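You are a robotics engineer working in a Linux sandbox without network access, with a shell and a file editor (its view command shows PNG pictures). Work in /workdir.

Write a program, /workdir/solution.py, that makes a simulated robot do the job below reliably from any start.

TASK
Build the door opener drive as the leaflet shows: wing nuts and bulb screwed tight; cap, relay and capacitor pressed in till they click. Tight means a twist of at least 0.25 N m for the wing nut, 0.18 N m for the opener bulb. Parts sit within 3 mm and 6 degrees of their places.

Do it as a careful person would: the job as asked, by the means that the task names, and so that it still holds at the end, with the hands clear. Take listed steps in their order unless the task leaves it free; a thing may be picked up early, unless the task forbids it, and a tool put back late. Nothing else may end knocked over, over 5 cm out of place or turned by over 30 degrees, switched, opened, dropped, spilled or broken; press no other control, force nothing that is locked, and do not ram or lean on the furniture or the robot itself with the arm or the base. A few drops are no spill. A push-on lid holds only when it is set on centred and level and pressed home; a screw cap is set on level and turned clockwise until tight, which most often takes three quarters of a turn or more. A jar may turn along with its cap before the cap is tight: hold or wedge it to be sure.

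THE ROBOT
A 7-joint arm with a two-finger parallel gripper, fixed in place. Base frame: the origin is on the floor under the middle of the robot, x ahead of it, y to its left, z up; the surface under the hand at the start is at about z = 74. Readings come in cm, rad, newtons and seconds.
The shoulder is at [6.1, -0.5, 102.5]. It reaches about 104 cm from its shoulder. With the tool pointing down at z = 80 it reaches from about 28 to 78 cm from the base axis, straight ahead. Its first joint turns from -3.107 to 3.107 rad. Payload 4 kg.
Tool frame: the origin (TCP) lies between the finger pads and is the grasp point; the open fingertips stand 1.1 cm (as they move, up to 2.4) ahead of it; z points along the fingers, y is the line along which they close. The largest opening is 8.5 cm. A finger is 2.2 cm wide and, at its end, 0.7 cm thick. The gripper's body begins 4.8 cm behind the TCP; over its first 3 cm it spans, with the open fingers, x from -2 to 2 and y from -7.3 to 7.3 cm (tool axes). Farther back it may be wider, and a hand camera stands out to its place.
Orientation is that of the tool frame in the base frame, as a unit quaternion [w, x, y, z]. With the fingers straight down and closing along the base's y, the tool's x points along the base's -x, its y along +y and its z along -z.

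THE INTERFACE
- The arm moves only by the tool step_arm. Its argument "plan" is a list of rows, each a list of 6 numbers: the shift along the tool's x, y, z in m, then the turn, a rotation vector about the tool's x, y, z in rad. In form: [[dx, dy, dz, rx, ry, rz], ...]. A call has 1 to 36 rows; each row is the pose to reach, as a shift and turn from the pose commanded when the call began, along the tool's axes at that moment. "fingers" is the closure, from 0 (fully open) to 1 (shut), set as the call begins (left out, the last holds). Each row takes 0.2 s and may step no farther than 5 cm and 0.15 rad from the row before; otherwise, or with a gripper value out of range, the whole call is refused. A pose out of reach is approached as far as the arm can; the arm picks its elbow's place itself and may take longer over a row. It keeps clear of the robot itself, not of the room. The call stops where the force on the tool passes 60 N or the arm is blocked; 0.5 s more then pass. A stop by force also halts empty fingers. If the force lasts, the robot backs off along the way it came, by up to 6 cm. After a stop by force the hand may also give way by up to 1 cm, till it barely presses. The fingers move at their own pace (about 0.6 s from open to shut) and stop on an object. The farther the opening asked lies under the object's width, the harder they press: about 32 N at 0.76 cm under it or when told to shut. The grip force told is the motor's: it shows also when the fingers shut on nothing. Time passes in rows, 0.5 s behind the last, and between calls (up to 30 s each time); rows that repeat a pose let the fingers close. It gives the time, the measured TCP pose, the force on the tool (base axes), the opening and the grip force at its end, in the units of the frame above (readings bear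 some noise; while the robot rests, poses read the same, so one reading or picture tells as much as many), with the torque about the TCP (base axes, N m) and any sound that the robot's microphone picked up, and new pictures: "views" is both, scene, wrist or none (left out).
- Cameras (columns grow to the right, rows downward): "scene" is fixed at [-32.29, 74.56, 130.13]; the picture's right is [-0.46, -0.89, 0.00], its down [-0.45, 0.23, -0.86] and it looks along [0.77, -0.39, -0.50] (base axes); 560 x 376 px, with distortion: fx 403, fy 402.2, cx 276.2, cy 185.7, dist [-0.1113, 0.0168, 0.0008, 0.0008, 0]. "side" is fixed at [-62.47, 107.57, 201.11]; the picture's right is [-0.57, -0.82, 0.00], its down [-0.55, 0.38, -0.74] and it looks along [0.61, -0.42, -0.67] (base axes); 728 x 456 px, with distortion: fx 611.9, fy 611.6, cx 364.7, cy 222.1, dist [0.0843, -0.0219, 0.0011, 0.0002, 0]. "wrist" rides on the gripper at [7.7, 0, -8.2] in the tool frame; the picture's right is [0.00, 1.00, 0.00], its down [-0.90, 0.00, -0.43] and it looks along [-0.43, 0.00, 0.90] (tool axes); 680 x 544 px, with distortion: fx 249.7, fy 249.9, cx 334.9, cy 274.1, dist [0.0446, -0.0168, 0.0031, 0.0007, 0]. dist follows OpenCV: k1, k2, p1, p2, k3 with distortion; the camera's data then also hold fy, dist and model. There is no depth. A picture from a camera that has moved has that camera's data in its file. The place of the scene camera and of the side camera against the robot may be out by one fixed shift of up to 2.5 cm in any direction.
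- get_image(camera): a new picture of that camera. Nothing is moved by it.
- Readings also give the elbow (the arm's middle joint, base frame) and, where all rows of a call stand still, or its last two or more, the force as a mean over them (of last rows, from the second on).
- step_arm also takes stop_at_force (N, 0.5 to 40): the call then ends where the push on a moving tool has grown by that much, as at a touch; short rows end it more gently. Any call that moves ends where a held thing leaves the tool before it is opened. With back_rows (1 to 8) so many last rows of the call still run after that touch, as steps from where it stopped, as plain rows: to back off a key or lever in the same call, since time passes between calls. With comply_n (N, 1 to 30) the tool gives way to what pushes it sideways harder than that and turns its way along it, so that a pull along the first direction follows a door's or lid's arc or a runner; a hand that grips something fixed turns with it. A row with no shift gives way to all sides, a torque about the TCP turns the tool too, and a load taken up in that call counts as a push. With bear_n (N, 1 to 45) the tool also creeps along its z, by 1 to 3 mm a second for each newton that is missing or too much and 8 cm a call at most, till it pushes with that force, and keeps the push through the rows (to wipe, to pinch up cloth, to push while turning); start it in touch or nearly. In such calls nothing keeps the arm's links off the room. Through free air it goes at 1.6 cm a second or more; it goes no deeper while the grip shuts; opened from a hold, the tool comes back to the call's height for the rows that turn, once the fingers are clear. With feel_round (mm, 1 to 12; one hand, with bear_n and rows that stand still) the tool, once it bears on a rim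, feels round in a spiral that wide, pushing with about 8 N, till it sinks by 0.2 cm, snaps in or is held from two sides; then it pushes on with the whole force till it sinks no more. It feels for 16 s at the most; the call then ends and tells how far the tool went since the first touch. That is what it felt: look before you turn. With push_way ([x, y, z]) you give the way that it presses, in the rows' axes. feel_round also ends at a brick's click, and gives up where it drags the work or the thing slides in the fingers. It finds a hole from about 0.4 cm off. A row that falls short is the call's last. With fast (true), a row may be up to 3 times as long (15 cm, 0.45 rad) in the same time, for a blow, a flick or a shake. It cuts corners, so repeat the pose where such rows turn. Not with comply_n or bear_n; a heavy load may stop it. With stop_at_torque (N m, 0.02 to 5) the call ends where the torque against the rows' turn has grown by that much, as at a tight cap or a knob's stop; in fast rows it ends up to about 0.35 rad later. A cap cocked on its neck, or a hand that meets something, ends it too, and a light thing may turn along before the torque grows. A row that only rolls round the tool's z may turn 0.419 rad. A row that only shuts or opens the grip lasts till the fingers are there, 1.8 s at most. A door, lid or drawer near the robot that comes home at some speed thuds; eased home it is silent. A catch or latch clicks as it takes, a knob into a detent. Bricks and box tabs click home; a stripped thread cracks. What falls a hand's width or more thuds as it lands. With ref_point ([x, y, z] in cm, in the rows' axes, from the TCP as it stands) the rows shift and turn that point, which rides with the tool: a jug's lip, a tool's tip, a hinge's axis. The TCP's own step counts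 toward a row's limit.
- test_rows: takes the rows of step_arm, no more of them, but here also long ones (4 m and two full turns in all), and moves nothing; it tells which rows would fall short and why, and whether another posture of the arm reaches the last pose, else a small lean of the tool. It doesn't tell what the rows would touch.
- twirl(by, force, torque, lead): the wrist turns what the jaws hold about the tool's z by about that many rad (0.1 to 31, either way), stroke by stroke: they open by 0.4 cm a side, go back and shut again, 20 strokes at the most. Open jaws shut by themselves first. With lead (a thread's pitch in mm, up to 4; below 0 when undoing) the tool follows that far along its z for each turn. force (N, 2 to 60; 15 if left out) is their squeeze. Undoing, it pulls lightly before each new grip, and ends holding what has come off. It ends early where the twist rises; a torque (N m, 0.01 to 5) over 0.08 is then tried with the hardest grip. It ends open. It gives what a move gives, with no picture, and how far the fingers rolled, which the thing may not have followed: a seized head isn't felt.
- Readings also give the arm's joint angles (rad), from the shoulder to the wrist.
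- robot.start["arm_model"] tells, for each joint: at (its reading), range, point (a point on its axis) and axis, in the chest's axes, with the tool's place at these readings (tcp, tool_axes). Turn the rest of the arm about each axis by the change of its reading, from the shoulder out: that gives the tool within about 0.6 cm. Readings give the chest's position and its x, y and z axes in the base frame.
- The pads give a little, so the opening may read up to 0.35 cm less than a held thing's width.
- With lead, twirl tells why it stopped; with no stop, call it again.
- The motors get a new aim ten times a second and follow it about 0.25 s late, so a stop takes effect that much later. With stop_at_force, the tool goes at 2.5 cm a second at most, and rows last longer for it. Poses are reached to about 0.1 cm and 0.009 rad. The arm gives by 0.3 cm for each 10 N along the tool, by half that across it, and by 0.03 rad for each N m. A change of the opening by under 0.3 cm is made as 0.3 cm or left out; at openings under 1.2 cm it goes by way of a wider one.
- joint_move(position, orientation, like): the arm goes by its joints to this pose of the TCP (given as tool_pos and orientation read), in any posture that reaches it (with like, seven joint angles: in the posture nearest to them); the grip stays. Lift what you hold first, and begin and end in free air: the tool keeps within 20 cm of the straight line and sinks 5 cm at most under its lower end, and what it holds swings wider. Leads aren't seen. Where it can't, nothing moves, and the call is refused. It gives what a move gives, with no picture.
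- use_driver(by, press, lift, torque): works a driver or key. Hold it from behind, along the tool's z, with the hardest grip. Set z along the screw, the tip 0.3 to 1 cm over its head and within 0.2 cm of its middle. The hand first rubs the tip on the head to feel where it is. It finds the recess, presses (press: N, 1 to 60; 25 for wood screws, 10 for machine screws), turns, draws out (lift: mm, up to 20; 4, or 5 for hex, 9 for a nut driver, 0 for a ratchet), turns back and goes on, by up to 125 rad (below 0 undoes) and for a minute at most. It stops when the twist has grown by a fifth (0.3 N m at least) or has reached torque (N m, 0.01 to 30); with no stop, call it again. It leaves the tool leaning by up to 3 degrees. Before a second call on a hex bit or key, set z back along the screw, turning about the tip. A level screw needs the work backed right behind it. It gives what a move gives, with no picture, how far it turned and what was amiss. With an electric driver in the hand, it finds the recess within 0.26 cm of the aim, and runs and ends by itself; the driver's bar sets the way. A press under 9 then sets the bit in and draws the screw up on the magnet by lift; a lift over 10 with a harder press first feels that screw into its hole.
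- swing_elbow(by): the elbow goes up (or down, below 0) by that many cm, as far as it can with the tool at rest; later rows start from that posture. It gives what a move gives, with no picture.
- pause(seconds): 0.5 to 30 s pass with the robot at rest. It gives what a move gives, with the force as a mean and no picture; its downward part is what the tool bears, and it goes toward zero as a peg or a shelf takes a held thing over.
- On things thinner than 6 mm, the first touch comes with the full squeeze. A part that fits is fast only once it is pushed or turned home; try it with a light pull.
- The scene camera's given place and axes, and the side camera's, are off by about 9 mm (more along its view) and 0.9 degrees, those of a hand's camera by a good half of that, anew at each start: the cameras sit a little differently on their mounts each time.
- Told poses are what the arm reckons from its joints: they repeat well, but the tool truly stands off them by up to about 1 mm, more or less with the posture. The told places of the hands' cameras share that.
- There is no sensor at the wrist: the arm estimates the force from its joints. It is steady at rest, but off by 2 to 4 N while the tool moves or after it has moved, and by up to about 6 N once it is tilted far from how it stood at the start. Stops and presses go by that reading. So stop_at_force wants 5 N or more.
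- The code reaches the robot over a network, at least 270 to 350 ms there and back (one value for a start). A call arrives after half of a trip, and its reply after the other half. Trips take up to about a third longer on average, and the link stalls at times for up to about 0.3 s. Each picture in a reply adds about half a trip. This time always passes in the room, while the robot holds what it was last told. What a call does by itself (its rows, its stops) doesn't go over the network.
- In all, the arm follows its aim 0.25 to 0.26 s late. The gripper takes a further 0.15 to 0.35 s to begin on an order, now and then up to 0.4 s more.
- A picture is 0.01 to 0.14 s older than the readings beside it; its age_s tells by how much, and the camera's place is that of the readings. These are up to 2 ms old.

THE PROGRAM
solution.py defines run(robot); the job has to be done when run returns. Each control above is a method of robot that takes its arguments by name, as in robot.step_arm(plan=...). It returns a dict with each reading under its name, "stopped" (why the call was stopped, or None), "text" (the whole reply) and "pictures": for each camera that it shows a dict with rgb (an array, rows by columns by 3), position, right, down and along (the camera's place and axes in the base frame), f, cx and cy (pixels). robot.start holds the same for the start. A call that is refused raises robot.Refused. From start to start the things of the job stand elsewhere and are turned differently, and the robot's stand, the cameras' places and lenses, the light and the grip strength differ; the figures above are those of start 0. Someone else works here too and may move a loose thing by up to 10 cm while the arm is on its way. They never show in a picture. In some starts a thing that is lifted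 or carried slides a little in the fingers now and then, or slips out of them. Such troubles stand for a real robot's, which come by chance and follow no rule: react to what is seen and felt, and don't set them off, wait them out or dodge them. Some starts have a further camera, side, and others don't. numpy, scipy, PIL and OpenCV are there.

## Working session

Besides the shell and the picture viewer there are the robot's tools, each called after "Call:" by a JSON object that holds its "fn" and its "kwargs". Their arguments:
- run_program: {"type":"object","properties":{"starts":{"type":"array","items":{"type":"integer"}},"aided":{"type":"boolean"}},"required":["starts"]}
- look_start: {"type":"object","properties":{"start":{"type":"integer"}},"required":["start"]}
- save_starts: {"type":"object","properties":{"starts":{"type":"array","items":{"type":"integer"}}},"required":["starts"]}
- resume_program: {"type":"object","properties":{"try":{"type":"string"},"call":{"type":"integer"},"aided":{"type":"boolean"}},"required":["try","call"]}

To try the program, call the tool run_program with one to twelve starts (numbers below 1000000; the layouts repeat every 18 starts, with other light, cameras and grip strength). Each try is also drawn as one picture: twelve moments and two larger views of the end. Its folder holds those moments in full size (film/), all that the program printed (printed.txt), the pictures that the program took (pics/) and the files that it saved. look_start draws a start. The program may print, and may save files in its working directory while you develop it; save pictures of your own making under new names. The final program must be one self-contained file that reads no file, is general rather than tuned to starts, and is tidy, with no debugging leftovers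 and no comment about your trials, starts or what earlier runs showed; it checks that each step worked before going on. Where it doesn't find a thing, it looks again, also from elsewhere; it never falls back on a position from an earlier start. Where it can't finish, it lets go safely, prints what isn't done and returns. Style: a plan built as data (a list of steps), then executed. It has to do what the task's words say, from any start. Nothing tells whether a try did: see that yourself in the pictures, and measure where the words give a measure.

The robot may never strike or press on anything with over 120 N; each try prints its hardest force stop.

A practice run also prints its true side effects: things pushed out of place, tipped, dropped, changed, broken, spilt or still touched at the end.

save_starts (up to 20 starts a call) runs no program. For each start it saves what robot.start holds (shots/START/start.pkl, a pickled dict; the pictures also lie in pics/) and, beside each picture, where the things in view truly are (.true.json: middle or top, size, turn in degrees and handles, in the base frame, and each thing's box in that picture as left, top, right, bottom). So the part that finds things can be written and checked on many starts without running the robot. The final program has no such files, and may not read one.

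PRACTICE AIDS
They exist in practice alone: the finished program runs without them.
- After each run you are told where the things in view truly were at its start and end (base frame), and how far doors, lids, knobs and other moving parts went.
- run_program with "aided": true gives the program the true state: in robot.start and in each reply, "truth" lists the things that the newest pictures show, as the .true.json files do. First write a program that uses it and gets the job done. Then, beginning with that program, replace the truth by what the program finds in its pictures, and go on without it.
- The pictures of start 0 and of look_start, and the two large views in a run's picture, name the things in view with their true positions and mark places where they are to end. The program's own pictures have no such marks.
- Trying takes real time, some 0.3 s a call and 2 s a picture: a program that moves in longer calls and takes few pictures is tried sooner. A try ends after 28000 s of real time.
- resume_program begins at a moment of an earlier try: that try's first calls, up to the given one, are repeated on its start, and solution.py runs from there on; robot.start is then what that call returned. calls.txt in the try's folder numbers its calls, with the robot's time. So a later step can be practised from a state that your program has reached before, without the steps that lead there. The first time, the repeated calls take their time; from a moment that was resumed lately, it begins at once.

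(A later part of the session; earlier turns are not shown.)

```bash
cd /workdir; cat src/i_bench.py
```

```text
# --------------------------------------------------------------------------- knowing where things are

# Pictures to take, in the chassis's frame: the point looked at, the camera's place, and the
# directions (in degrees) in which the picture's top may lie.
OVERVIEWS = [((x, y), (0.9 * x, y - 2, 36), (-90, 90)) for x, y in ((0, -5), (30, -10), (42, 2), (28, 18), (-28, 16), (-32, -6))]
LEAFLET_VIEWS = [((x, 24), (x, 6, 38), (90,)) for x in (-12, 12)]
CLOSE_VIEWS = [((0, 0), (0, -14, 25), (-90,)), ((0, 0), (-10, -2, 27), (180,)),
               ((0, 0), (0, 3, 27), (90,)), ((0, 0), (10, -2, 27), (0,))]
FURTHER_VIEWS = [((x, y), (0.9 * x, y - 8, 32), (90,)) for x, y in ((36, 30), (54, -4), (0, 14), (-36, 30), (-52, -4))]

# What lies about, the most striking first, so that the plainer things are sought among fewer.
INVENTORY = ["board", "gear", "bulb", "capacitor", "relay", "cap", "bearing", "bearing", "bridge", "jig", "stand",
             "sprocket", "nut", "nut", "spacer"]
KEYED = ("gear", "sprocket")  # these sit on the shaft's hexagon
STUCK = 0.4  # how far short of its seat a part has to stop to count as stuck
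SEAT_MATCH = 0.45  # the least merit with which a lost part is believed to be at its seat
CHASSIS_MATCH = 0.5  # the least share of the chassis's outline that has to be seen where it is expected


class Bench:
    """What is known about the things on the table, and the moving and looking that it comes from."""

    def __init__(self, arm):
        self.arm = arm
        pictures, hand = arm.reading["pictures"], Thing(hand_outline(arm.opening), arm.tool)
        self.first_views = [View(picture, hand=hand) for picture in pictures.values()]
        self.lens = inv(arm.tool) @ View(pictures["wrist"]).told
        self.mount = np.eye(4)
        self.table = self.chassis = None
        self.loose = []
        self.fitted = {}  # by step, in the chassis's frame
        self.load = None  # in the tool's frame
        self.doubted = []  # things that were not there at a closer look

    def built(self, but=None):
        """The chassis and the parts in it."""
        parts = [Thing("floor", np.eye(4)), *(part for step, part in self.fitted.items() if step != but)]
        return [self.chassis, *(part.carried(self.chassis.place) for part in parts)] if self.chassis else []

    def things(self, but=None):
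        return self.built(but) + [thing for thing in self.loose if thing is not but]

    def spare(self, step):
        """The loose parts that a step may use."""
        return [thing for thing in self.loose if thing.kind == step.kind]

    def seat(self, step):
        """The pose to which the hand has to bring a step's part."""
        shafts = [part for part in self.fitted.values() if part.kind == "shaft" and step.kind in KEYED]
        return self.chassis.place @ shift(*step.spot, step.set_down) @ about_z(sum(yaw_of(shaft.place) for shaft in shafts))

    def held(self):
        return [self.load.carried(self.arm.tool)] if self.load else []

    def obstacles(self, but=None, leeway=0.0):
        return Obstacles(self.table, self.things(but), leeway)

    def travel(self, goal, like):
        """Takes the hand, and what it holds, to a pose and to the posture nearest to the given one."""
        arm, obstacles = self.arm, self.obstacles()
        posture = nearest_posture(goal, like)
        near = posture is not None and abs(posture - arm.joints).max() < 0.5
        if not (near and obstacles.clear(between(arm.tool, goal, 12), arm.opening, self.load, 0.5)):
            top, arrival = route(obstacles, arm.tool, arm.joints, goal, like, arm.opening, self.load)
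            if top is not None:
                arm.line(top)
            arm.swing(arrival)
        if arm.line(goal):
            raise Setback(f"the arm was stopped: {arm.stopped}")

    def look(self):
        """A view from where the hand is, with its colours taken against the table's."""
        arm = self.arm
        arm.rows([arm.tool], views="wrist")
        view = View(arm.reading["pictures"]["wrist"], self.mount, Thing(hand_outline(arm.opening), arm.tool))
        self.balance(view)
        return view

    def balance(self, view):
        bare = view.colours[::4, ::4][view.cover(self.things() + self.held(), self.table)[::4, ::4] > 0]
        if len(bare):
            view.colours -= np.median(bare, axis=0)

    def look_at(self, target, eye, sides=circle(12)):
        """A view of a point from the eye's place, or from as near to it as the arm gets."""
        obstacles, inward = self.obstacles(), unit((SHOULDER - eye) * (1, 1, 0))
        for pull in range(0, 45, 2):
            at, options = eye + pull * inward, []
            for side in sides:
                tool = frame(at, target - at, -heading(side)) @ about_x(-0.35) @ inv(self.lens)
                if norm(wrist_of(tool)) < 70.5 and obstacles.slack(tool, self.arm.opening, self.load) > 2:
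                    options += [(strain(joints)[0] + 0.15 * abs(joints - self.arm.joints).sum(), tool, joints)
                                for joints in postures(tool)]
            if options:
                self.travel(*min(options, key=first)[1:])
                return self.look()
        raise Setback("there is no place to look from")

    def tour(self, stations, higher=0.0):
        place = self.chassis.place
        return [self.look_at(moved(place, (*target, 0)), moved(place, eye) + higher * UP, yaw_of(place) + np.radians(sides))
                for target, eye, sides in stations]

    def look_round(self, point, height, aside=8):
        """Views of a point from three sides."""
        toward_robot = np.arctan2(*(SHOULDER - point)[1::-1])
        for side in (0, -1.8, 1.8):
            yield self.look_at(point, point + height * UP + aside * heading(toward_robot + side))

    def table_top(self):
        return level_grid(self.table.place, (-66, 66), (1, 60))

    def ground_under(self, points):
        """The points brought down onto the table, or onto the chassis's floor where they are over it."""
        points = np.array(points, float)
        points[..., 2] = TABLE_HEIGHT + Thing("floor", self.chassis.place).lift_at(points)
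        return points

    def is_aloft(self, thing):
        return thing.bottom > self.ground_under(thing.middle)[2] + 1.2

    def layers(self, views, others, materials=tuple(COLOURS)):
        """For each view its colours, with the chassis's bare floor made to look like the table.

        A fourth channel tells which pixels count: not those of the other things' faces that have the given materials.
        """
        layers, floor = {}, Thing("floor", self.chassis.place)
        for view in views:
            free = view.cover([thing for thing in others if thing.kind != "floor"], self.table, materials)
            layers[view], inside = np.dstack([view.colours, free]), (free > 0) & view.onto(floor)
            if inside.any():
                bare = norm((view.colours - np.median(view.colours[inside], axis=0)) / (0.33, 0.22, 0.08), axis=2) < 1
                layers[view][inside & bare, :3] = COLOURS["table"][:3]
        return layers

    def find_chassis(self, views, height=41):
        """Finds the chassis roughly in the views, then looks at the likeliest places from a height."""
        grid, yaws = level_grid(shift(z=TABLE_HEIGHT + 1), (-30, 100), (-95, 95), 1.0), circle(72)[:36]
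        scores = sum(np.maximum(pattern_scores("chassis", [view], (), grid, yaws), 0) for view in views)
        for _ in range(6):
            spot = best_cell(scores, grid, yaws)[:3, 3]
            scores[:, norm(grid - spot, axis=2) < 14] = 0
            view = self.look_at(spot, spot + height * UP)
            near = level_grid(shift(*spot), (-35, 35), (-35, 35))
            rough = shift(z=-1) @ best_cell(pattern_scores("chassis", [view], (), near, yaws), near, yaws)
            fits = [refine(Thing("chassis", rough @ about_z(turn)), [view], UNSURE, reaches=(9, 6, 4, 3, 2))
                    for turn in (0, pi)]
            merit, chassis = max(((edge_match(fit, [view]), fit) for fit in fits), key=first)
            note("chassis", merit, [edge_match(fit, [view]) for fit in fits])
            if merit > CHASSIS_MATCH:
                self.chassis = Thing("chassis", shift(*chassis.place[:2, 3], TABLE_HEIGHT) @ about_z(yaw_of(chassis.place)))
                return
        raise Setback("the chassis cannot be found")

    def find_furniture(self, kind, views, grid, yaws):
        """The best match for a big thing; further views are taken where it is a poor one."""
        for stations in ([], FURTHER_VIEWS):
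            views = views + self.tour(stations)
            rough = best_cell(pattern_scores(kind, views, self.things(), grid, yaws), grid, yaws)
            thing = refine(Thing(kind, rough), views, FLAT, blockers=[self.chassis], reaches=(8, 5, 3, 2))
            note(kind, edge_match(thing, views, [self.chassis]))
            if edge_match(thing, views, [self.chassis]) > 0.35:
                break
        return thing

    def survey(self, higher):
        """Finds the chassis, calibrates the camera on it, and finds all else, looking from so much higher up."""
        self.table, self.mount = Thing("table", shift(y=-200, z=TABLE_HEIGHT)), np.eye(4)
        self.find_chassis(self.first_views, 41 + higher)
        self.table, self.loose = Thing("table", self.chassis.place @ shift(y=-20)), []
        wide_views, close_views = self.tour(OVERVIEWS + LEAFLET_VIEWS, higher), self.tour(CLOSE_VIEWS, higher)
        views = wide_views + close_views
        self.chassis, self.mount = calibrate(self.chassis, views)
        note("calibrated", [edge_match(self.chassis, [view]) for view in views])
        if min(edge_match(self.chassis, [view]) for view in close_views) < CHASSIS_MATCH:
            raise Setback("the camera cannot be calibrated")
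        self.table = self.find_furniture("table", wide_views, level_grid(self.chassis.place, (-100, 100), (-45, 45)),
                                         np.radians(np.arange(-12, 13, 2)))
        self.loose = [self.find_furniture("leaflet", wide_views, level_grid(self.chassis.place, (-45, 45), (10, 50)),
                                          np.radians(np.arange(-45, 46, 2.5)))]
        missing = self.find(INVENTORY, views)
        if missing:
            self.find(missing, views + self.tour(FURTHER_VIEWS))
        for thing in list(self.loose):
            if thing.kind == "stand":
                self.loose.append(Thing("shaft", thing.place @ shift(z=0.5)))
            elif thing.kind == "bridge" and thing.place[2, 3] > TABLE_HEIGHT + 0.5:
                self.loose.append(Thing("rest", shift(*thing.place[:2, 3], TABLE_HEIGHT) @ about_z(yaw_of(thing.place))))

    def find(self, kinds, views):
        """Searches the views for things of the given kinds on the table; returns the kinds that are not there."""
        layers, missing = self.layers(views, self.things()), []
        for kind in kinds:
            merit, thing = most_credible(search(kind, layers, self.things(), self.ground_under(self.table_top())), ())
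            note("find", kind, merit, thing)
            if merit < KINDS[kind].least:
                missing.append(kind)
                continue
            self.loose.append(thing)
            for view, layer in layers.items():
                layer[..., 3] *= view.cover([thing])
        return missing

    def find_again(self, step, spot):
        """Looks for a step's part that has gone from a spot: round that spot, then all over the table."""
        kind, traits, ground = step.kind, KINDS[step.kind], self.ground_under(spot)
        if kind == "shaft":
            with suppress(Setback):
                return self.shaft_in_stand()
        if norm((spot - self.seat(step)[:3, 3])[:2]) < 12:
            with suppress(Setback):
                return self.find_at_seat(step)
        views, grid = list(self.look_round(ground, 30)), level_grid(shift(*ground), (-18, 18), (-18, 18))
        for stations in ([], CLOSE_VIEWS, OVERVIEWS, FURTHER_VIEWS):
            views, others = views + self.tour(stations), self.things()
            fits = search(kind, self.layers(views, others), others, self.ground_under(grid))
            if most_credible(fits, self.doubted)[0] < traits.least + 0.05:
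                over_chassis = level_grid(self.chassis.place, (-20, 20), (-13, 13))
                fits += search_aloft(kind, self.layers(views, others, traits.look_alikes), others, over_chassis)
            merit, thing = most_credible(fits, self.doubted)
            note("find", kind, merit, thing, [float(merit) for merit, _ in fits])
            if merit > 0.7 * traits.least:
                self.loose.append(thing)
                with suppress(Setback):
                    return self.inspect(thing)
            grid = self.table_top()
        raise Setback(f"the {kind} cannot be found")

    def find_at_seat(self, step):
        """Looks for a step's part in its seat, where it then counts as set in, and caught above it."""
        seat, others = self.seat(step), self.things()
        layers = self.layers(list(self.look_round(Thing(step.kind, seat).middle, 20, 11)), [])
        guesses = [Thing(step.kind, seat @ shift(z=height - step.set_down) @ about_z(spin))
                   for height in np.arange(step.home, step.entry + 0.3, 0.3)
                   for spin in (KINDS[step.kind].facings(UP) if step.screwed else [0])]
        thing = max(guesses, key=lambda guess: looks_of(guess, layers, others))
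        level = refine(thing, layers, SEATED, blockers=others)
        fits = [(looks_of(level, layers, others), level), leaning_fit(thing, layers, others)]
        merit, thing = most_credible(fits, self.doubted)
        note("find", "at seat", merit, thing, [*layers][-1], [float(merit) for merit, _ in fits], (inv(seat) @ thing.place)[:3, 3])
        if merit < SEAT_MATCH:
            raise Setback(f"the {step.kind} is not at its seat")
        if thing is level and thing.place[2, 3] < seat[2, 3] + STUCK:
            self.record(step, thing, (inv(self.chassis.place) @ thing.place)[2, 3] if step.screwed else step.home)
        else:
            self.loose.append(replace(thing, inspected=True))

    def shaft_in_stand(self):
        """The shaft upright in its stand, if it is seen there."""
        for stand in [thing for thing in self.loose if thing.kind == "stand"]:
            shaft = Thing("shaft", stand.place @ shift(z=0.5))
            self.loose.append(shaft)
            return self.sight(shaft, next(self.look_round(shaft.middle, 16, 10)))
        raise Setback("the shaft's stand has not been found")

    def revise(self, thing, merit, seen, strictness=1.0):
        """Puts what has been seen in the place of a loose thing; raises a setback if the match is too poor."""
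        self.loose.remove(thing)
        if merit < strictness * KINDS[thing.kind].least:
            self.doubt(thing)
            raise Setback(f"the {thing.kind} is not where it was thought to be")
        self.loose.append(seen)
        return seen

    def inspect(self, thing):
        """Looks closely at a loose thing from three sides to tell how it lies; returns it as it is."""
        others, ground = self.things(thing), self.ground_under(thing.middle)
        traits, views = KINDS[thing.kind], list(self.look_round(thing.middle, 15 + thing.shape.radius, 9))
        layers = self.layers(views, others, traits.look_alikes if self.is_aloft(thing) else tuple(COLOURS))
        fits = [settle([thing], layers, others, 1.2)]
        fits += [settle(lying_at(thing.kind, ground, [up]), layers, others, 1.6) for up in traits.rests]
        fits.append(free_fit(thing.kind, thing.middle, self.layers(views, others, traits.look_alikes), others))
        merit, seen = most_credible(fits, self.doubted)
        note("inspect", thing.kind, merit, seen, [*layers][-1], [float(merit) for merit, _ in fits])
        return self.revise(thing, merit, replace(seen, inspected=True), 0.85)

    def sight(self, thing, view):
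        """Corrects a loose thing's place and turn from a close view; returns it as it is now."""
        others, traits = self.things(thing), KINDS[thing.kind]
        if thing.kind == "shaft" and tilt_of(thing.place) < 0.3:
            seen = thing
            for stand in (other for other in others if other.kind == "stand" and distance(other.place, thing.place) < 2):
                found = refine(stand, [view], FLAT, blockers=[thing], reaches=(9, 6, 4, 2))
                seen = thing.carried(found.place @ inv(stand.place))
            seen = shaft_as_seen(seen, view, others)
            merit = edge_match(seen, [view], others) + 0.15  # its sides mirror what is round it
        else:
            layers = self.layers([view], [] if self.is_aloft(thing) else others)
            merit, seen = settle([thing], layers, others, 1.2)
            if traits.spread == FLAT:
                guesses = [thing.turned(turn) for turn in traits.facings(thing.place[2, :3])]
                merit, seen = max((merit + 0.02, seen), settle(guesses, layers, others, 1.6), key=first)
            if thing.kind in KEYED and tilt_of(seen.place) < 0.1:
                seen = refine(best_spin(seen, [view], others), [view], FLAT, blockers=others, reaches=(2, 1.5))
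            elif thing.views and (traits.spread != FLAT or tilt_of(thing.place) > 1):
                # One view tells little about a lean, so earlier ones count too unless this one speaks against them.
                unmoved = refine(thing, [view, *thing.views], traits.spread, blockers=others)
                unmoved = refine(unmoved, [view], SLID, blockers=others, reaches=(2, 1.5))
                if edge_match(unmoved, [view], others) > 0.9 * edge_match(seen, [view], others):
                    seen = unmoved
        note("sight", thing.kind, merit, seen, view)
        return self.revise(thing, merit, seen, 0.6 if thing.inspected and norm(seen.middle - thing.middle) < 0.4 else 1)

    def sight_chassis(self, view):
        """Corrects the chassis's pose from a view; finds it anew and raises a setback if it has gone."""
        blockers = self.built()[2:] + self.held()
        chassis = refine(self.chassis, [view], FLAT, blockers=blockers)
        merit = edge_match(chassis, [view], blockers)
        note("chassis", merit, (inv(self.chassis.place) @ chassis.place)[:2, 3], np.degrees(yaw_of(inv(self.chassis.place) @ chassis.place)))
        if merit < 0.3:
            spot = self.chassis.place[:3, 3]
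            self.find_chassis([self.look_at(spot, spot + 41 * UP)])
            raise Setback("the chassis has been moved")
        self.chassis = chassis

    def sight_load(self, view):
        """Corrects the pose of the thing in the fingers from a view; returns whether it is seen there."""
        tool = self.arm.tool
        pads = tool @ shift(z=fingertip(self.arm.opening) - 0.5)
        seen = in_hand_as_seen(self.held()[0], view, pads)
        note("load", edge_match(seen, [view]), seen, view, inv(pads) @ seen.place @ inv(self.held()[0].place) @ pads)
        if not is_there(seen, view):
            return False
        self.load = seen.carried(inv(tool))
        return True

    def record(self, step, part, height):
        """Takes a step's part to be in its seat at some height, and checks that by sight."""
        self.fitted[step] = Thing(step.kind, spun_like(shift(*step.spot, height), inv(self.chassis.place) @ part.place))
        self.sight_fitted(step)

    def doubt(self, thing):
        self.doubted.append(replace(thing, views=()))

    def unfit(self, step):
        """Takes a step's part to be lost, though it was thought to be in its seat."""
        self.doubt(self.fitted.pop(step).carried(self.chassis.place))

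    def sight_fitted(self, step):
        """Measures a part in its seat, from more sides if need be; raises a setback if it is not there."""
        point = self.fitted[step].carried(self.chassis.place).middle
        for view in itertools.chain([self.look()], self.look_round(point, 22)):
            self.sight_chassis(view)
            for earlier, part in self.fitted.items():
                if part.kind == "shaft" and step.spot == BOSS and step.kind != "cap":
                    shaft = shaft_as_seen(part.carried(self.chassis.place), view, self.built(earlier))
                    self.fitted[earlier] = shaft.carried(inv(self.chassis.place))
                    note("shaft", shaft)
            thing, others = self.fitted[step].carried(self.chassis.place), self.built(step)
            if step.kind == "nut":
                thing = best_spin(thing, [view], others)
            if step.kind != "shaft":
                thing = refine(thing, [view], SEATED, blockers=others, reaches=(2, 1.5, 1.5))
            note("fitted", step, edge_match(thing, [view], others), thing, view, (inv(self.chassis.place) @ thing.place)[:3, 3] - (*step.spot, step.home))
            if is_there(thing, view, others):
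                self.fitted[step] = thing.carried(inv(self.chassis.place))
                return
        self.unfit(step)
        raise Setback(f"the {step.kind} is not seen in its seat")
```

```bash
cd /workdir; cat src/d_view.py src/e_search.py
```

```text
# ---------------------------------------------------------------------------------------- pictures

@dataclass(eq=False)
class Thing:
    """A shape somewhere in the room."""
    kind: str
    place: np.ndarray
    views: tuple = ()  # those in which it was found
    inspected: bool = False  # whether it has been looked at closely from several sides

    @property
    def shape(self):
        return SHAPES[self.kind]

    @property
    def middle(self):
        return moved(self.place, self.shape.middle)

    @property
    def bottom(self):
        """The height of its lowest point."""
        return moved(self.place, self.shape.vertices)[:, 2].min()

    def lift_at(self, points):
        """For a level slab: its thickness at those of the points that are over it, else zero."""
        size = self.shape.box[0, 1]
        return size[2] * (abs(moved(inv(self.place), points)[..., :2]) < size[:2]).all(axis=-1)

    def carried(self, move):
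        return replace(self, place=move @ self.place)

    def turned(self, angle, axis=UP):
        """The thing turned about an axis through its middle."""
        return self.carried(pose(self.middle, angle * axis) @ shift(*-self.middle))


def hand_outline(opening):
    """The hand as its own camera sees it."""
    key = f"hand {opening:.1f}"
    if key not in SHAPES:
        half, tip = opening / 2, fingertip(opening)
        links = [[(-1.6, low, -9.0), (1.6, high, tip - 4.2)] for low, high in ((half, 9.0), (-9.0, -half))]
        boxes = [*hand_boxes(opening)[:6], *np.array(links), np.array([(-3.5, -6, -9.0), (3.5, 6, -6.0)])]
        SHAPES[key] = Shape(*(block("black", *box.T, crisp=False) for box in boxes), spacing=9)
    return key


class View:
    """One picture, with its camera's pose and what has been worked out from it."""

    def __init__(self, picture, mount=np.eye(4), hand=None):
        self.told = frame(picture["position"], picture["along"], picture["down"])
        self.camera = self.told @ mount
        self.focal = np.array([picture["f"], picture.get("fy", picture["f"])])
        self.centre = np.array([picture["cx"], picture["cy"]])
        self.bend = np.array(picture.get("dist", np.zeros(5)), float)
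        self.image = cv2.GaussianBlur(np.asarray(picture["rgb"], np.float32), (0, 0), 0.7)
        self.hand = hand
        red, green, blue = np.moveaxis(np.log(self.image + 8), -1, 0)
        self.colours = np.dstack([(red + green + blue) / 3, red - blue, green - (red + blue) / 2])

    @property
    def eye(self):
        return self.camera[:3, 3]

    def project(self, points):
        """Pixels of points; those far outside the lens's field come out far outside the picture."""
        x, y, z = np.moveaxis((points - self.eye) @ self.camera[:3, :3], -1, 0)
        z = np.maximum(z, 0.45 * np.hypot(x, y) + 1e-6)
        x, y = x / z, y / z
        k1, k2, p1, p2 = self.bend[:4]
        square = x * x + y * y
        scale = 1 + k1 * square + k2 * square ** 2
        return self.centre + self.focal * np.stack([x * scale + 2 * p1 * x * y + p2 * (square + 2 * x * x),
                                                    y * scale + 2 * p2 * x * y + p1 * (square + 2 * y * y)], -1)

    def sees(self, points, blockers=()):
        """Which points are in the picture and hidden neither by the hand nor by the given things."""
        pixels = self.project(points)
        seen = ((pixels > 4) & (pixels < np.array(self.image.shape[1::-1]) - 5)).all(axis=1)
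        for thing in (*([self.hand] if self.hand else []), *blockers):
            if seen.any():
                back = inv(thing.place)
                seen[seen] = ~thing.shape.hides(moved(back, self.eye), moved(back, points[seen]))
        return seen

    @staticmethod
    def sample(image, pixels):
        flat = pixels.reshape(-1, pixels.shape[-2], 2).astype(np.float32)
        values = cv2.remap(image, flat, None, cv2.INTER_LINEAR, borderMode=cv2.BORDER_REPLICATE)
        return values.reshape(pixels.shape[:-1] + image.shape[2:])

    def outline(self, thing, blockers=()):
        """The thing's visible edge points; for each its length and normal in the picture, and whether
        the picture should get brighter (1) or darker (-1) along that normal."""
        points, runs, normals, tones, crease = thing.shape.edges
        facing = np.einsum("nsk,nk->ns", normals, moved(inv(thing.place), self.eye) - points) > 0
        drawn = np.flatnonzero(facing.any(axis=1) & (crease | ~facing.all(axis=1)))
        drawn = drawn[self.sees(moved(thing.place, points[drawn]), (thing, *blockers))]
        spots = moved(thing.place, points[drawn])
        run = self.project(moved(thing.place, points[drawn] + runs[drawn])) - self.project(spots)
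        lit = tones[drawn] + 0.7 * (np.maximum(normals[drawn] @ thing.place[2, :3], 0) - 1)
        rise = np.diff(np.where(facing[drawn], lit, np.where(tones[drawn] == TONES["hole"], -0.6, 0)))[:, 0]
        return spots, norm(run, axis=1), unit(run)[:, ::-1] * (-1, 1), (rise > 0.45) * 1 - (rise < -0.45)

    def surface(self, thing, blockers=(), count=120):
        """Points spread evenly over the thing's picture, the colours to expect there, and its area in pixels."""
        shape = thing.shape
        sight = moved(inv(thing.place), self.eye) - shape.points
        areas = np.cumsum(np.maximum((shape.normals * sight).sum(axis=1), 0) * shape.areas / norm(sight, axis=1) ** 3)
        picks = np.searchsorted(areas, (np.arange(count) + 0.5) / count * areas[-1])
        picks = picks[self.sees(moved(thing.place, shape.points[picks]), (thing, *blockers))]
        colours = shape.colours[picks]
        colours[:, 0] += SHADE * (np.maximum(shape.normals[picks] @ thing.place[2, :3], 0) - 1)
        return moved(thing.place, shape.points[picks]), colours, areas[-1] * self.focal.prod() * len(picks) / count

    def onto(self, slab):
        """Which pixels look onto the top of a level slab, were nothing in the way."""
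        height, width = self.image.shape[:2]
        coarse = np.dstack(np.meshgrid(np.arange(3.5, width, 8), np.arange(3.5, height, 8)))
        rays = cv2.undistortPoints(((coarse - self.centre) / self.focal).reshape(-1, 1, 2), np.eye(3), self.bend)
        camera = inv(slab.place) @ self.camera
        rays = np.column_stack([rays[:, 0], np.ones(len(rays))]) @ camera[:3, :3].T
        spots = camera[:2, 3] + rays[:, :2] * camera[2, 3] / np.maximum(-rays[:, 2:], 1e-3)
        beyond = (abs(spots - slab.shape.middle[:2]) - np.ptp(slab.shape.vertices[:, :2], axis=0) / 2).max(axis=1)
        return cv2.resize(np.clip(beyond, -4, 4).reshape(coarse.shape[:2]), (width, height)) < -0.2

    def cover(self, things, slab=None, materials=tuple(COLOURS)):
        """A picture that is 1 but for its border, the hand, the things' faces of some materials, and round a slab."""
        free = np.zeros(self.image.shape[:2], np.uint8)
        free[3:-3, 3:-3] = self.onto(slab)[3:-3, 3:-3] if slab else 1
        for thing in (*([self.hand] if self.hand else []), *things):
            triangles = thing.shape.triangles[np.isin(thing.shape.paints, materials) | (thing is self.hand)]
            for triangle in self.project(moved(thing.place, triangles)).round().astype(np.int32):
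                cv2.fillConvexPoly(free, triangle, 0)
        return cv2.erode(free, np.ones((3, 3))).astype(np.float32)

    def edge_offsets(self, pixels, normals, signs, reach):
        """How far along its normal the nearest strong edge lies from each pixel, and how strong it is."""
        steps = np.arange(-round(2 * reach) - 2, round(2 * reach) + 3) / 2
        along = pixels[:, None] + normals[:, None] * steps[:, None]
        aside = normals[:, None, ::-1] * (-1, 1)
        profile = sum(self.sample(self.image, along + aside * k) for k in (-1, 0, 1)) / 3
        change = profile[:, 2:] - profile[:, :-2]
        slope = norm(change, axis=2) * (change.sum(axis=2) * signs[:, None] >= 0)
        left, middle, right = slope[:, :-2], slope[:, 1:-1], slope[:, 2:]
        peaks = np.where((middle >= left) & (middle > right), middle, 0)
        best = (np.sqrt(peaks) * np.exp(-0.8 * (steps[2:-2] / reach) ** 2)).argmax(axis=1)
        left, middle, right, strength = (values[np.arange(len(best)), best] for values in (left, middle, right, peaks))
        return steps[2:-2][best] + 0.25 * (left - right) / np.minimum(left - 2 * middle + right, -1e-6), strength

    def pull(self, points, normals):
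        """How each point's pixel moves along its normal per cm that the point moves."""
        base = self.project(points)
        return np.column_stack([((self.project(points + 0.01 * axis) - base) * normals).sum(axis=1) / 0.01
                                for axis in np.eye(3)])


def edge_equations(view, thing, blockers, reach):
    """Per visible edge point: its place, its pull, the offset of the pictured edge, and a weight."""
    points, lengths, normals, signs = view.outline(thing, blockers)
    if not len(points):
        return points, points, lengths, lengths
    offsets, strength = view.edge_offsets(view.project(points), normals, signs, reach)
    weights = np.minimum(lengths / 5, 1) * strength ** 2 / (strength ** 2 + 8 ** 2)
    return points, view.pull(points, normals), offsets, weights


def twist_columns(axes, points, pulls):
    """How the offsets change with a small shift and turn along and about the given axes."""
    pulls = pulls @ axes[:3, :3]
    return np.hstack([pulls, np.cross(moved(inv(axes), points), pulls)])


def robust_step(columns, offsets, weights, spread, so_far, reach):
    """The change that best explains the offsets, heedless of outliers, given each unknown's spread."""
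    scaled = columns * spread
    prior = np.divide(so_far, spread, out=np.zeros(len(spread)), where=spread > 0)
    step = np.zeros(len(spread))
    for scale in (reach, reach / 2, reach / 3, reach / 4):
        trust = weights / (1 + ((offsets - scaled @ step) / max(scale, 0.4)) ** 2) / max(scale, 0.6) ** 2
        step = np.linalg.solve(scaled.T * trust @ scaled + np.eye(len(step)), scaled.T * trust @ offsets - prior)
    return step * spread


def refine(thing, views, spread, axes=None, blockers=(), reaches=(4, 3, 2, 1.5)):
    """The thing moved so that its edges lie on the pictured ones.

    The spread tells how far it may be expected to shift along and turn about the axes, which are
    the base frame's, through the thing's middle, unless others are given.
    """
    axes = shift(*thing.middle) if axes is None else axes
    start, total = thing.place, np.zeros(6)
    for reach in reaches:
        points, pulls, offsets, weights = map(np.concatenate, zip(
            *(edge_equations(view, thing, blockers, reach) for view in views)))
        total += robust_step(twist_columns(axes, points, pulls), offsets, weights, np.array(spread, float), total, reach)
        thing = replace(thing, place=axes @ pose(total[:3], total[3:]) @ inv(axes) @ start)
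    return thing


def calibrate(chassis, views, reaches=(16, 12, 9, 6, 16, 12, 9, 6, 9, 6, 4, 3, 2, 1.5, 1.5, 1.5)):
    """Fits the chassis's pose and the wrist camera's seat on its mount together; returns both."""
    spread = np.array([3, 3, 0, 0, 0, 0.1, 0.5, 0.5, 0.7, 0.012, 0.012, 0.012])
    start, total = chassis.place, np.zeros(12)
    for reach in reaches:
        rows = []
        for view in views:
            points, pulls, offsets, weights = edge_equations(view, chassis, (), reach)
            rows.append((np.hstack([twist_columns(start, points, pulls), -twist_columns(view.camera, points, pulls)]),
                         offsets, weights))
        total += robust_step(*map(np.concatenate, zip(*rows)), spread, total, reach)
        chassis, mount = replace(chassis, place=start @ pose(total[:3], total[3:6])), pose(total[6:9], total[9:])
        for view in views:
            view.camera = view.told @ mount
    return chassis, mount


# ------------------------------------------------------------------------------------------ finding

def likeness(colours, expected):
    """From 0 to 1: how much more the colours look like the expected ones than like the table's or any."""
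    table = np.array(COLOURS["table"], np.float32)
    own = (((colours - expected[..., :3]) / expected[..., 3:]) ** 2).sum(axis=-1)
    other = np.minimum((((colours - table[:3]) / table[3:]) ** 2).sum(axis=-1), 12)
    return 0.5 + 0.5 * np.tanh((other - own) / 4)


def resting(kind, up):
    """The pose of a thing that has this direction up, its middle over the origin and its lowest point at zero."""
    shape, turn = SHAPES[kind], inv(frame((0, 0, 0), up, np.cross(up, (1, 0, 0))))
    x, y, _ = moved(turn, shape.middle)
    return shift(-x, -y, -moved(turn, shape.vertices)[:, 2].min()) @ turn


def square(reach, step):
    """Level offsets on a square grid."""
    ticks = np.arange(-round(reach / step), round(reach / step) + 1) * step
    return np.array([(x, y, 0) for x in ticks for y in ticks])


def cube(reach, step):
    """Offsets on a cubic grid."""
    return np.vstack([square(reach, step) + z * UP for z in np.unique(square(reach, step)[:, 0])])


def level_grid(place, x, y, cell=0.5):
    """Points that cover the given ranges of x and y in a frame, in rows and columns."""
    xs, ys = np.meshgrid(np.arange(*x, cell), np.arange(*y, cell))
    return moved(place, np.dstack([xs, ys, 0 * xs]))


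def best_views(views, point, blockers=(), count=3):
    """The views that show the space round a point best."""
    probes = point + square(1.5, 1.5)
    worth = [view.sees(probes, blockers).mean() ** 3 * unit(view.eye - point)[2] / norm(view.eye - point) ** 2
             for view in views]
    return [views[k] for k in np.argsort(worth)[::-1][:count] if worth[k] > 0.12 * max(worth)]


def colour_match(thing, layers, offsets, blockers=()):
    """For each offset of the thing: how well its colours fill its picture and end at its outline.

    The layers map views to their colours with, as a fourth channel, the pixels that count.
    """
    sums = np.zeros((2, 2, len(offsets))) + [[[0], [1e-3]]]
    for view, layer in layers.items():
        points, colours, area = view.surface(thing, blockers)
        if len(points) < 10:
            continue
        pixels = view.project(points)
        hull = cv2.convexHull(view.project(moved(thing.place, thing.shape.vertices)).astype(np.float32))[:, 0]
        hull = np.vstack([hull, hull[:1]])
        along = np.concatenate([[0], np.cumsum(norm(np.diff(hull, axis=0), axis=1))])
        ring = np.column_stack([np.interp(circle(40) / 2 / pi * along[-1], along, axis) for axis in hull.T])
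        ring += unit(np.roll(ring, -1, axis=0) - np.roll(ring, 1, axis=0))[:, ::-1] * (1, -1) * (2 + 0.06 * area ** 0.5)
        nearest = norm(ring[:, None] - pixels, axis=2).argmin(axis=1)
        slides = (view.project(thing.middle + offsets) - view.project(thing.middle))[:, None]
        for k, (spots, expected) in enumerate(((pixels, colours), (ring, colours[nearest]))):
            samples = view.sample(layer, spots + slides)
            weights = samples[..., 3] * area / len(spots)
            sums[k] += (weights * likeness(samples[..., :3], expected)).sum(axis=1), 0.9 * weights.sum(axis=1) + 0.1 * area
    inside, outside = sums[:, 0] / sums[:, 1]
    return inside - 0.7 * outside


def edge_match(thing, views, blockers=()):
    """From 0 to 1: how much of the thing's outline lies on edges in the pictures."""
    found, total = 0.0, 20.0
    for view in views:
        points, lengths, normals, signs = view.outline(thing, blockers)
        if len(points):
            offsets, strength = view.edge_offsets(view.project(points), normals, signs, 1.5)
            found += lengths @ (np.exp(-offsets ** 2 / 1.5) * strength / (strength + 4))
            total += lengths.sum()
    return found / total


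def is_there(thing, view, blockers=()):
    """Whether the picture has the thing's colours and something of its outline where it is thought to be."""
    points, colours, _ = view.surface(thing, blockers)
    return (len(points) > 0 and likeness(view.sample(view.colours, view.project(points)), colours).mean() > 0.4
            and edge_match(thing, [view], blockers) > 0.2)


def in_hand_as_seen(thing, view, pads):
    """A held thing fitted to the view. It may have slid down between the pads, whose pose is given."""
    spread, fits = BALL_IN_HAND if thing.kind == "bulb" else IN_HAND, []
    for slide in (0, 0.5, 1.0):
        seen = refine(thing.carried(shift(z=-slide)), [view], spread, pads, reaches=(7, 5, 3, 2, 1.5))
        fits.append((edge_match(seen, [view]) - 0.1 * bool(slide), seen))
    return max(fits, key=first)[1]


def looks_of(thing, layers, blockers):
    """How well a thing's colours and outline match the views."""
    return (colour_match(thing, layers, np.zeros((1, 3)), blockers)[0] + edge_match(thing, layers, blockers)) / 2


def merit_of(thing, layers, others):
    """How well a thing matches the views, less how much of it is inside other things."""
    solid = cKDTree(np.vstack([moved(other.place, other.shape.cloud) for other in others]))
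    cloud = moved(thing.place, thing.shape.cloud)
    clash = solid.query(cloud[cloud[:, 2] > thing.bottom + 0.35], distance_upper_bound=0.3)[0] < 0.3
    unusual = thing.place[2, :3] @ KINDS[thing.kind].rests[0] < 0.95
    return looks_of(thing, layers, others) - max(clash.mean() - 0.05, 0) - 0.03 * unusual


def best_nearby(guess, layers, offsets):
    scores = colour_match(guess, layers, offsets)
    return scores.max(), guess.carried(shift(*offsets[scores.argmax()]))


def settle(guesses, layers, others, reach, tries=3):
    """The best fit that can be had from the guesses by moving them within reach and turning them a little."""
    traits, fits = KINDS[guesses[0].kind], []
    scored = sorted((best_nearby(guess, layers, square(reach, reach / 4)) for guess in guesses), key=first, reverse=True)
    for score, thing in scored[:tries]:
        if score < scored[0][0] - 0.15:
            break
        for fineness in (2, 4):
            step = reach / 4 / fineness
            turned = (thing.turned(turn / traits.yaws / fineness) for turn in (0, -2 * pi, 2 * pi))
            _, thing = max((best_nearby(guess, layers, square(2 * step, step)) for guess in turned), key=first)
        thing = refine(thing, layers, traits.spread, blockers=others)
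        fits.append((merit_of(thing, layers, others), replace(thing, views=tuple(layers))))
    return max(fits, key=first)


def leaning_fit(thing, layers, others):
    """The best fit near a thing's pose in which it leans on something."""
    fits = []
    for guess in [thing, *(thing.turned(0.25, heading(yaw_of(thing.place) + side)) for side in circle(4))]:
        guess = guess.carried(shift(z=thing.bottom - guess.bottom))
        guess = refine(guess, layers, LOOSE, blockers=others, reaches=(9, 6, 4, 3, 2, 1.5))
        fits.append((looks_of(guess, layers, others) - 0.05, guess))
    return max(fits, key=first)


def any_way(kind, middle):
    """A kind of thing with its middle at a point, turned in all ways that differ much."""
    upright, folds = Thing(kind, shift(*middle - SHAPES[kind].middle)), KINDS[kind].folds
    spins = circle(12)[:12 // folds] if folds in (1, 2, 4) else [0]
    return [upright.turned(spin).turned(tilt, heading(side)) for tilt in np.linspace(0, pi, 11)
            for side in circle(max(round(20 * sin(tilt)), 1)) for spin in spins]


def free_fit(kind, middle, layers, others, tries=6):
    """The best fit round a point for a thing that may lie any way, as it does on others or against them."""
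    reach, axes, fits = 0.8 + 0.3 * SHAPES[kind].radius, np.vstack([0 * UP, np.eye(3), -np.eye(3)]), []
    guesses = any_way(kind, middle)
    middle = max((best_nearby(guess, layers, cube(reach, reach / 3)) for guess in guesses[::len(guesses) // 40]),
                 key=first)[1].middle
    scored = [best_nearby(guess, layers, cube(reach / 3, reach / 3)) for guess in any_way(kind, middle)]
    for _ in range(tries):
        start = thing = max(scored, key=first)[1]
        scored = [fit for fit in scored if norm(turn_of(inv(start.place) @ fit[1].place)) > 0.6]
        for fineness in (1, 1, 2, 4):
            turned, step = (thing.turned(0.16 / fineness, axis) for axis in axes), reach / 5 / fineness
            _, thing = max((best_nearby(guess, layers, cube(step, step)) for guess in turned), key=first)
        if KINDS[kind].folds in (3, 6):
            thing = best_spin(thing, layers, others)
        thing = refine(thing, layers, FREE, blockers=others, reaches=(6, 4, 3, 2, 1.5))
        fits.append((merit_of(thing, layers, others) - 0.05, replace(thing, views=tuple(layers))))
    return max(fits, key=first)


def best_spin(thing, views, blockers):
    """The thing spun about its own z to match best; colours alone tell little about a hexagon."""
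    spun = (replace(thing, place=thing.place @ about_z(spin)) for spin in circle(72)[:72 // KINDS[thing.kind].folds])
    return max(spun, key=lambda guess: edge_match(guess, views, blockers))


def shaft_as_seen(shaft, view, blockers):
    """The upright shaft with its lean fitted to the view, and its spin told by the rim of its hexagon."""
    shaft, spins = refine(shaft, [view], STANDING, shaft.place, blockers), circle(12) / 6
    rims = (refine(Thing("shoulder", shaft.place @ about_z(spin)), [view], (0.1, 0.1, 0.02, 0, 0, 0), reaches=(3, 2, 1.5))
            for spin in spins)
    matches = np.array([edge_match(rim, [view]) for rim in rims])
    return replace(shaft, place=shaft.place @ about_z(np.angle(matches @ np.exp(6j * spins)) / 6))


def lying_at(kind, ground, rests=None):
    """The ways in which a kind of thing may rest over a point."""
    traits = KINDS[kind]
    return [Thing(kind, shift(*ground) @ about_z(yaw) @ resting(kind, up))
            for up in rests or traits.rests for yaw in traits.facings(up)]


def most_credible(fits, doubted):
    """The best of some fits with their merits, where those that repeat doubted ones count for less."""
    def credit(merit, thing):
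        return merit - 0.07 * sum(other.kind == thing.kind and norm(other.middle - thing.middle) < 1.5
                                  and other.place[:3, 2] @ thing.place[:3, 2] > 0.9 for other in doubted)
    return max(fits, key=lambda fit: credit(*fit), default=(0, None))


def likely_spots(material, size, grid, layers, count):
    """The places on a level grid where a blob of that material and size stands out most."""
    total, weight = np.zeros((2, *grid.shape[:2]), np.float32)
    for view, layer in layers.items():
        samples = view.sample(layer, view.project(grid))
        worth = samples[..., 3] * (30 / norm(grid - view.eye, axis=2)) ** 4
        total += worth * likeness(samples[..., :3], np.array(COLOURS[material], np.float32))
        weight += worth
    sigma = size / 3 / norm(grid[0, 1] - grid[0, 0])
    evidence = total / (weight + 0.02)
    response = cv2.GaussianBlur(evidence, (0, 0), sigma) - cv2.GaussianBlur(evidence, (0, 0), 2.5 * sigma)
    spots = []
    for _ in range(count):
        cell = np.unravel_index(response.argmax(), response.shape)
        spots.append((response[cell], grid[cell]))
        response[norm(grid - grid[cell], axis=2) < max(size, 2.5)] = -1
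    return spots


def search(kind, layers, others, grid, count=4):
    """Matches for a kind of thing resting somewhere on a level grid, with their merits."""
    traits, fits = KINDS[kind], []
    spots = likely_spots(traits.material, traits.size, grid + traits.height * UP, layers, count)
    for response, spot in spots:
        near = best_views(list(layers), spot, others)
        if near and response > max([0.02, *(spots[0][0] * merit for merit, _ in fits)]):
            guesses = lying_at(kind, spot - traits.height * UP)
            fits.append(settle(guesses, {view: layers[view] for view in near}, others, 0.4 + 0.45 * SHAPES[kind].radius))
    return fits


def search_aloft(kind, layers, others, grid, count=3):
    """Matches for a kind of thing that lies any way at some height over a level grid, with their merits."""
    traits, fits = KINDS[kind], []
    spots = [spot for height in np.arange(1.0, 12, 1.3)
             for spot in likely_spots(traits.material, traits.size, grid + height * UP, layers, count)]
    while spots and len(fits) < count and max([0, *map(first, fits)]) < traits.least + 0.1:
        spot = max(spots, key=first)[1]
        spots = [other for other in spots if norm((other[1] - spot) * (1, 1, 0.5)) > 3]
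        near = best_views(list(layers), spot, others) or list(layers)[:3]
        fits.append(free_fit(kind, spot, {view: layers[view] for view in near}, others))
    return fits


def band(x, y, width):
    """Four rectangles that line the rectangle from the origin to (+-x, +-y), inside it if the width is negative."""
    return [((-x, x), (y, y + width)), ((-x, x), (-y, -y - width)), ((x, x + width), (-y, y)), ((-x, -x - width), (-y, y))]


# The big things stand out as cool rectangles beside warm ones, the table top being the warm colour.
PATTERNS = {
    "chassis": (band(16.5, 9.5, -5), band(16.5, 9.5, 3)),
    "table": ([((-70, 70), (-3, 0)), ((-74, -70), (0, 40)), ((70, 74), (0, 40))],
              [((-70, 70), (0, 3)), ((-70, -66), (0, 40)), ((66, 70), (0, 40))]),
    "leaflet": ([((-21, 21), (0, 3))], [((-21, 21), (-2.5, 0)), ((-25, -21), (-1, 2)), ((21, 25), (-1, 2))]),
}


def pattern_scores(kind, views, blockers, grid, yaws):
    """How strongly a kind's pattern shows at each yaw (against the grid's rows) and cell of a level grid."""
    moments, cell = np.zeros(grid.shape, np.float32), norm(grid[0, 1] - grid[0, 0])
    for view in views:
        warmth, seen = np.moveaxis(view.sample(np.dstack([view.colours[..., 1], view.cover(blockers)]), view.project(grid)), -1, 0)
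        moments += (seen * (40 / norm(grid - view.eye, axis=2)) ** 4)[..., None] * warmth[..., None] ** np.arange(3)
    moments /= moments[..., :1] + 1e-4
    half = int(abs(np.vstack(PATTERNS[kind])).max() * 1.2 / cell)
    scores = []
    for yaw in yaws:
        shares, means, spreads = [], [], []
        for rectangles in PATTERNS[kind]:
            kernel = np.zeros((2 * half + 1, 2 * half + 1), np.float32)
            for (x0, x1), (y0, y1) in rectangles:
                outline = moved(about_z(yaw), [(x0, y0, 0), (x1, y0, 0), (x1, y1, 0), (x0, y1, 0)])[:, :2] / cell + half
                cv2.fillConvexPoly(kernel, outline.round().astype(np.int32), 1)
            share, total, squares = cv2.split(cv2.filter2D(moments, -1, kernel / kernel.sum(), borderType=cv2.BORDER_CONSTANT))
            shares.append(np.maximum(share, 1e-3))
            means.append(total / shares[-1])
            spreads.append(np.maximum(squares / shares[-1] - means[-1] ** 2, 0))
        scores.append((means[1] - means[0]) / np.sqrt(sum(spreads) + 0.01) * np.minimum(*shares))
    return np.array(scores)


def best_cell(scores, grid, yaws):
    turn, row, column = np.unravel_index(scores.argmax(), scores.shape)
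    return frame(grid[row, column], UP, grid[1, 0] - grid[0, 0]) @ about_z(yaws[turn])
```

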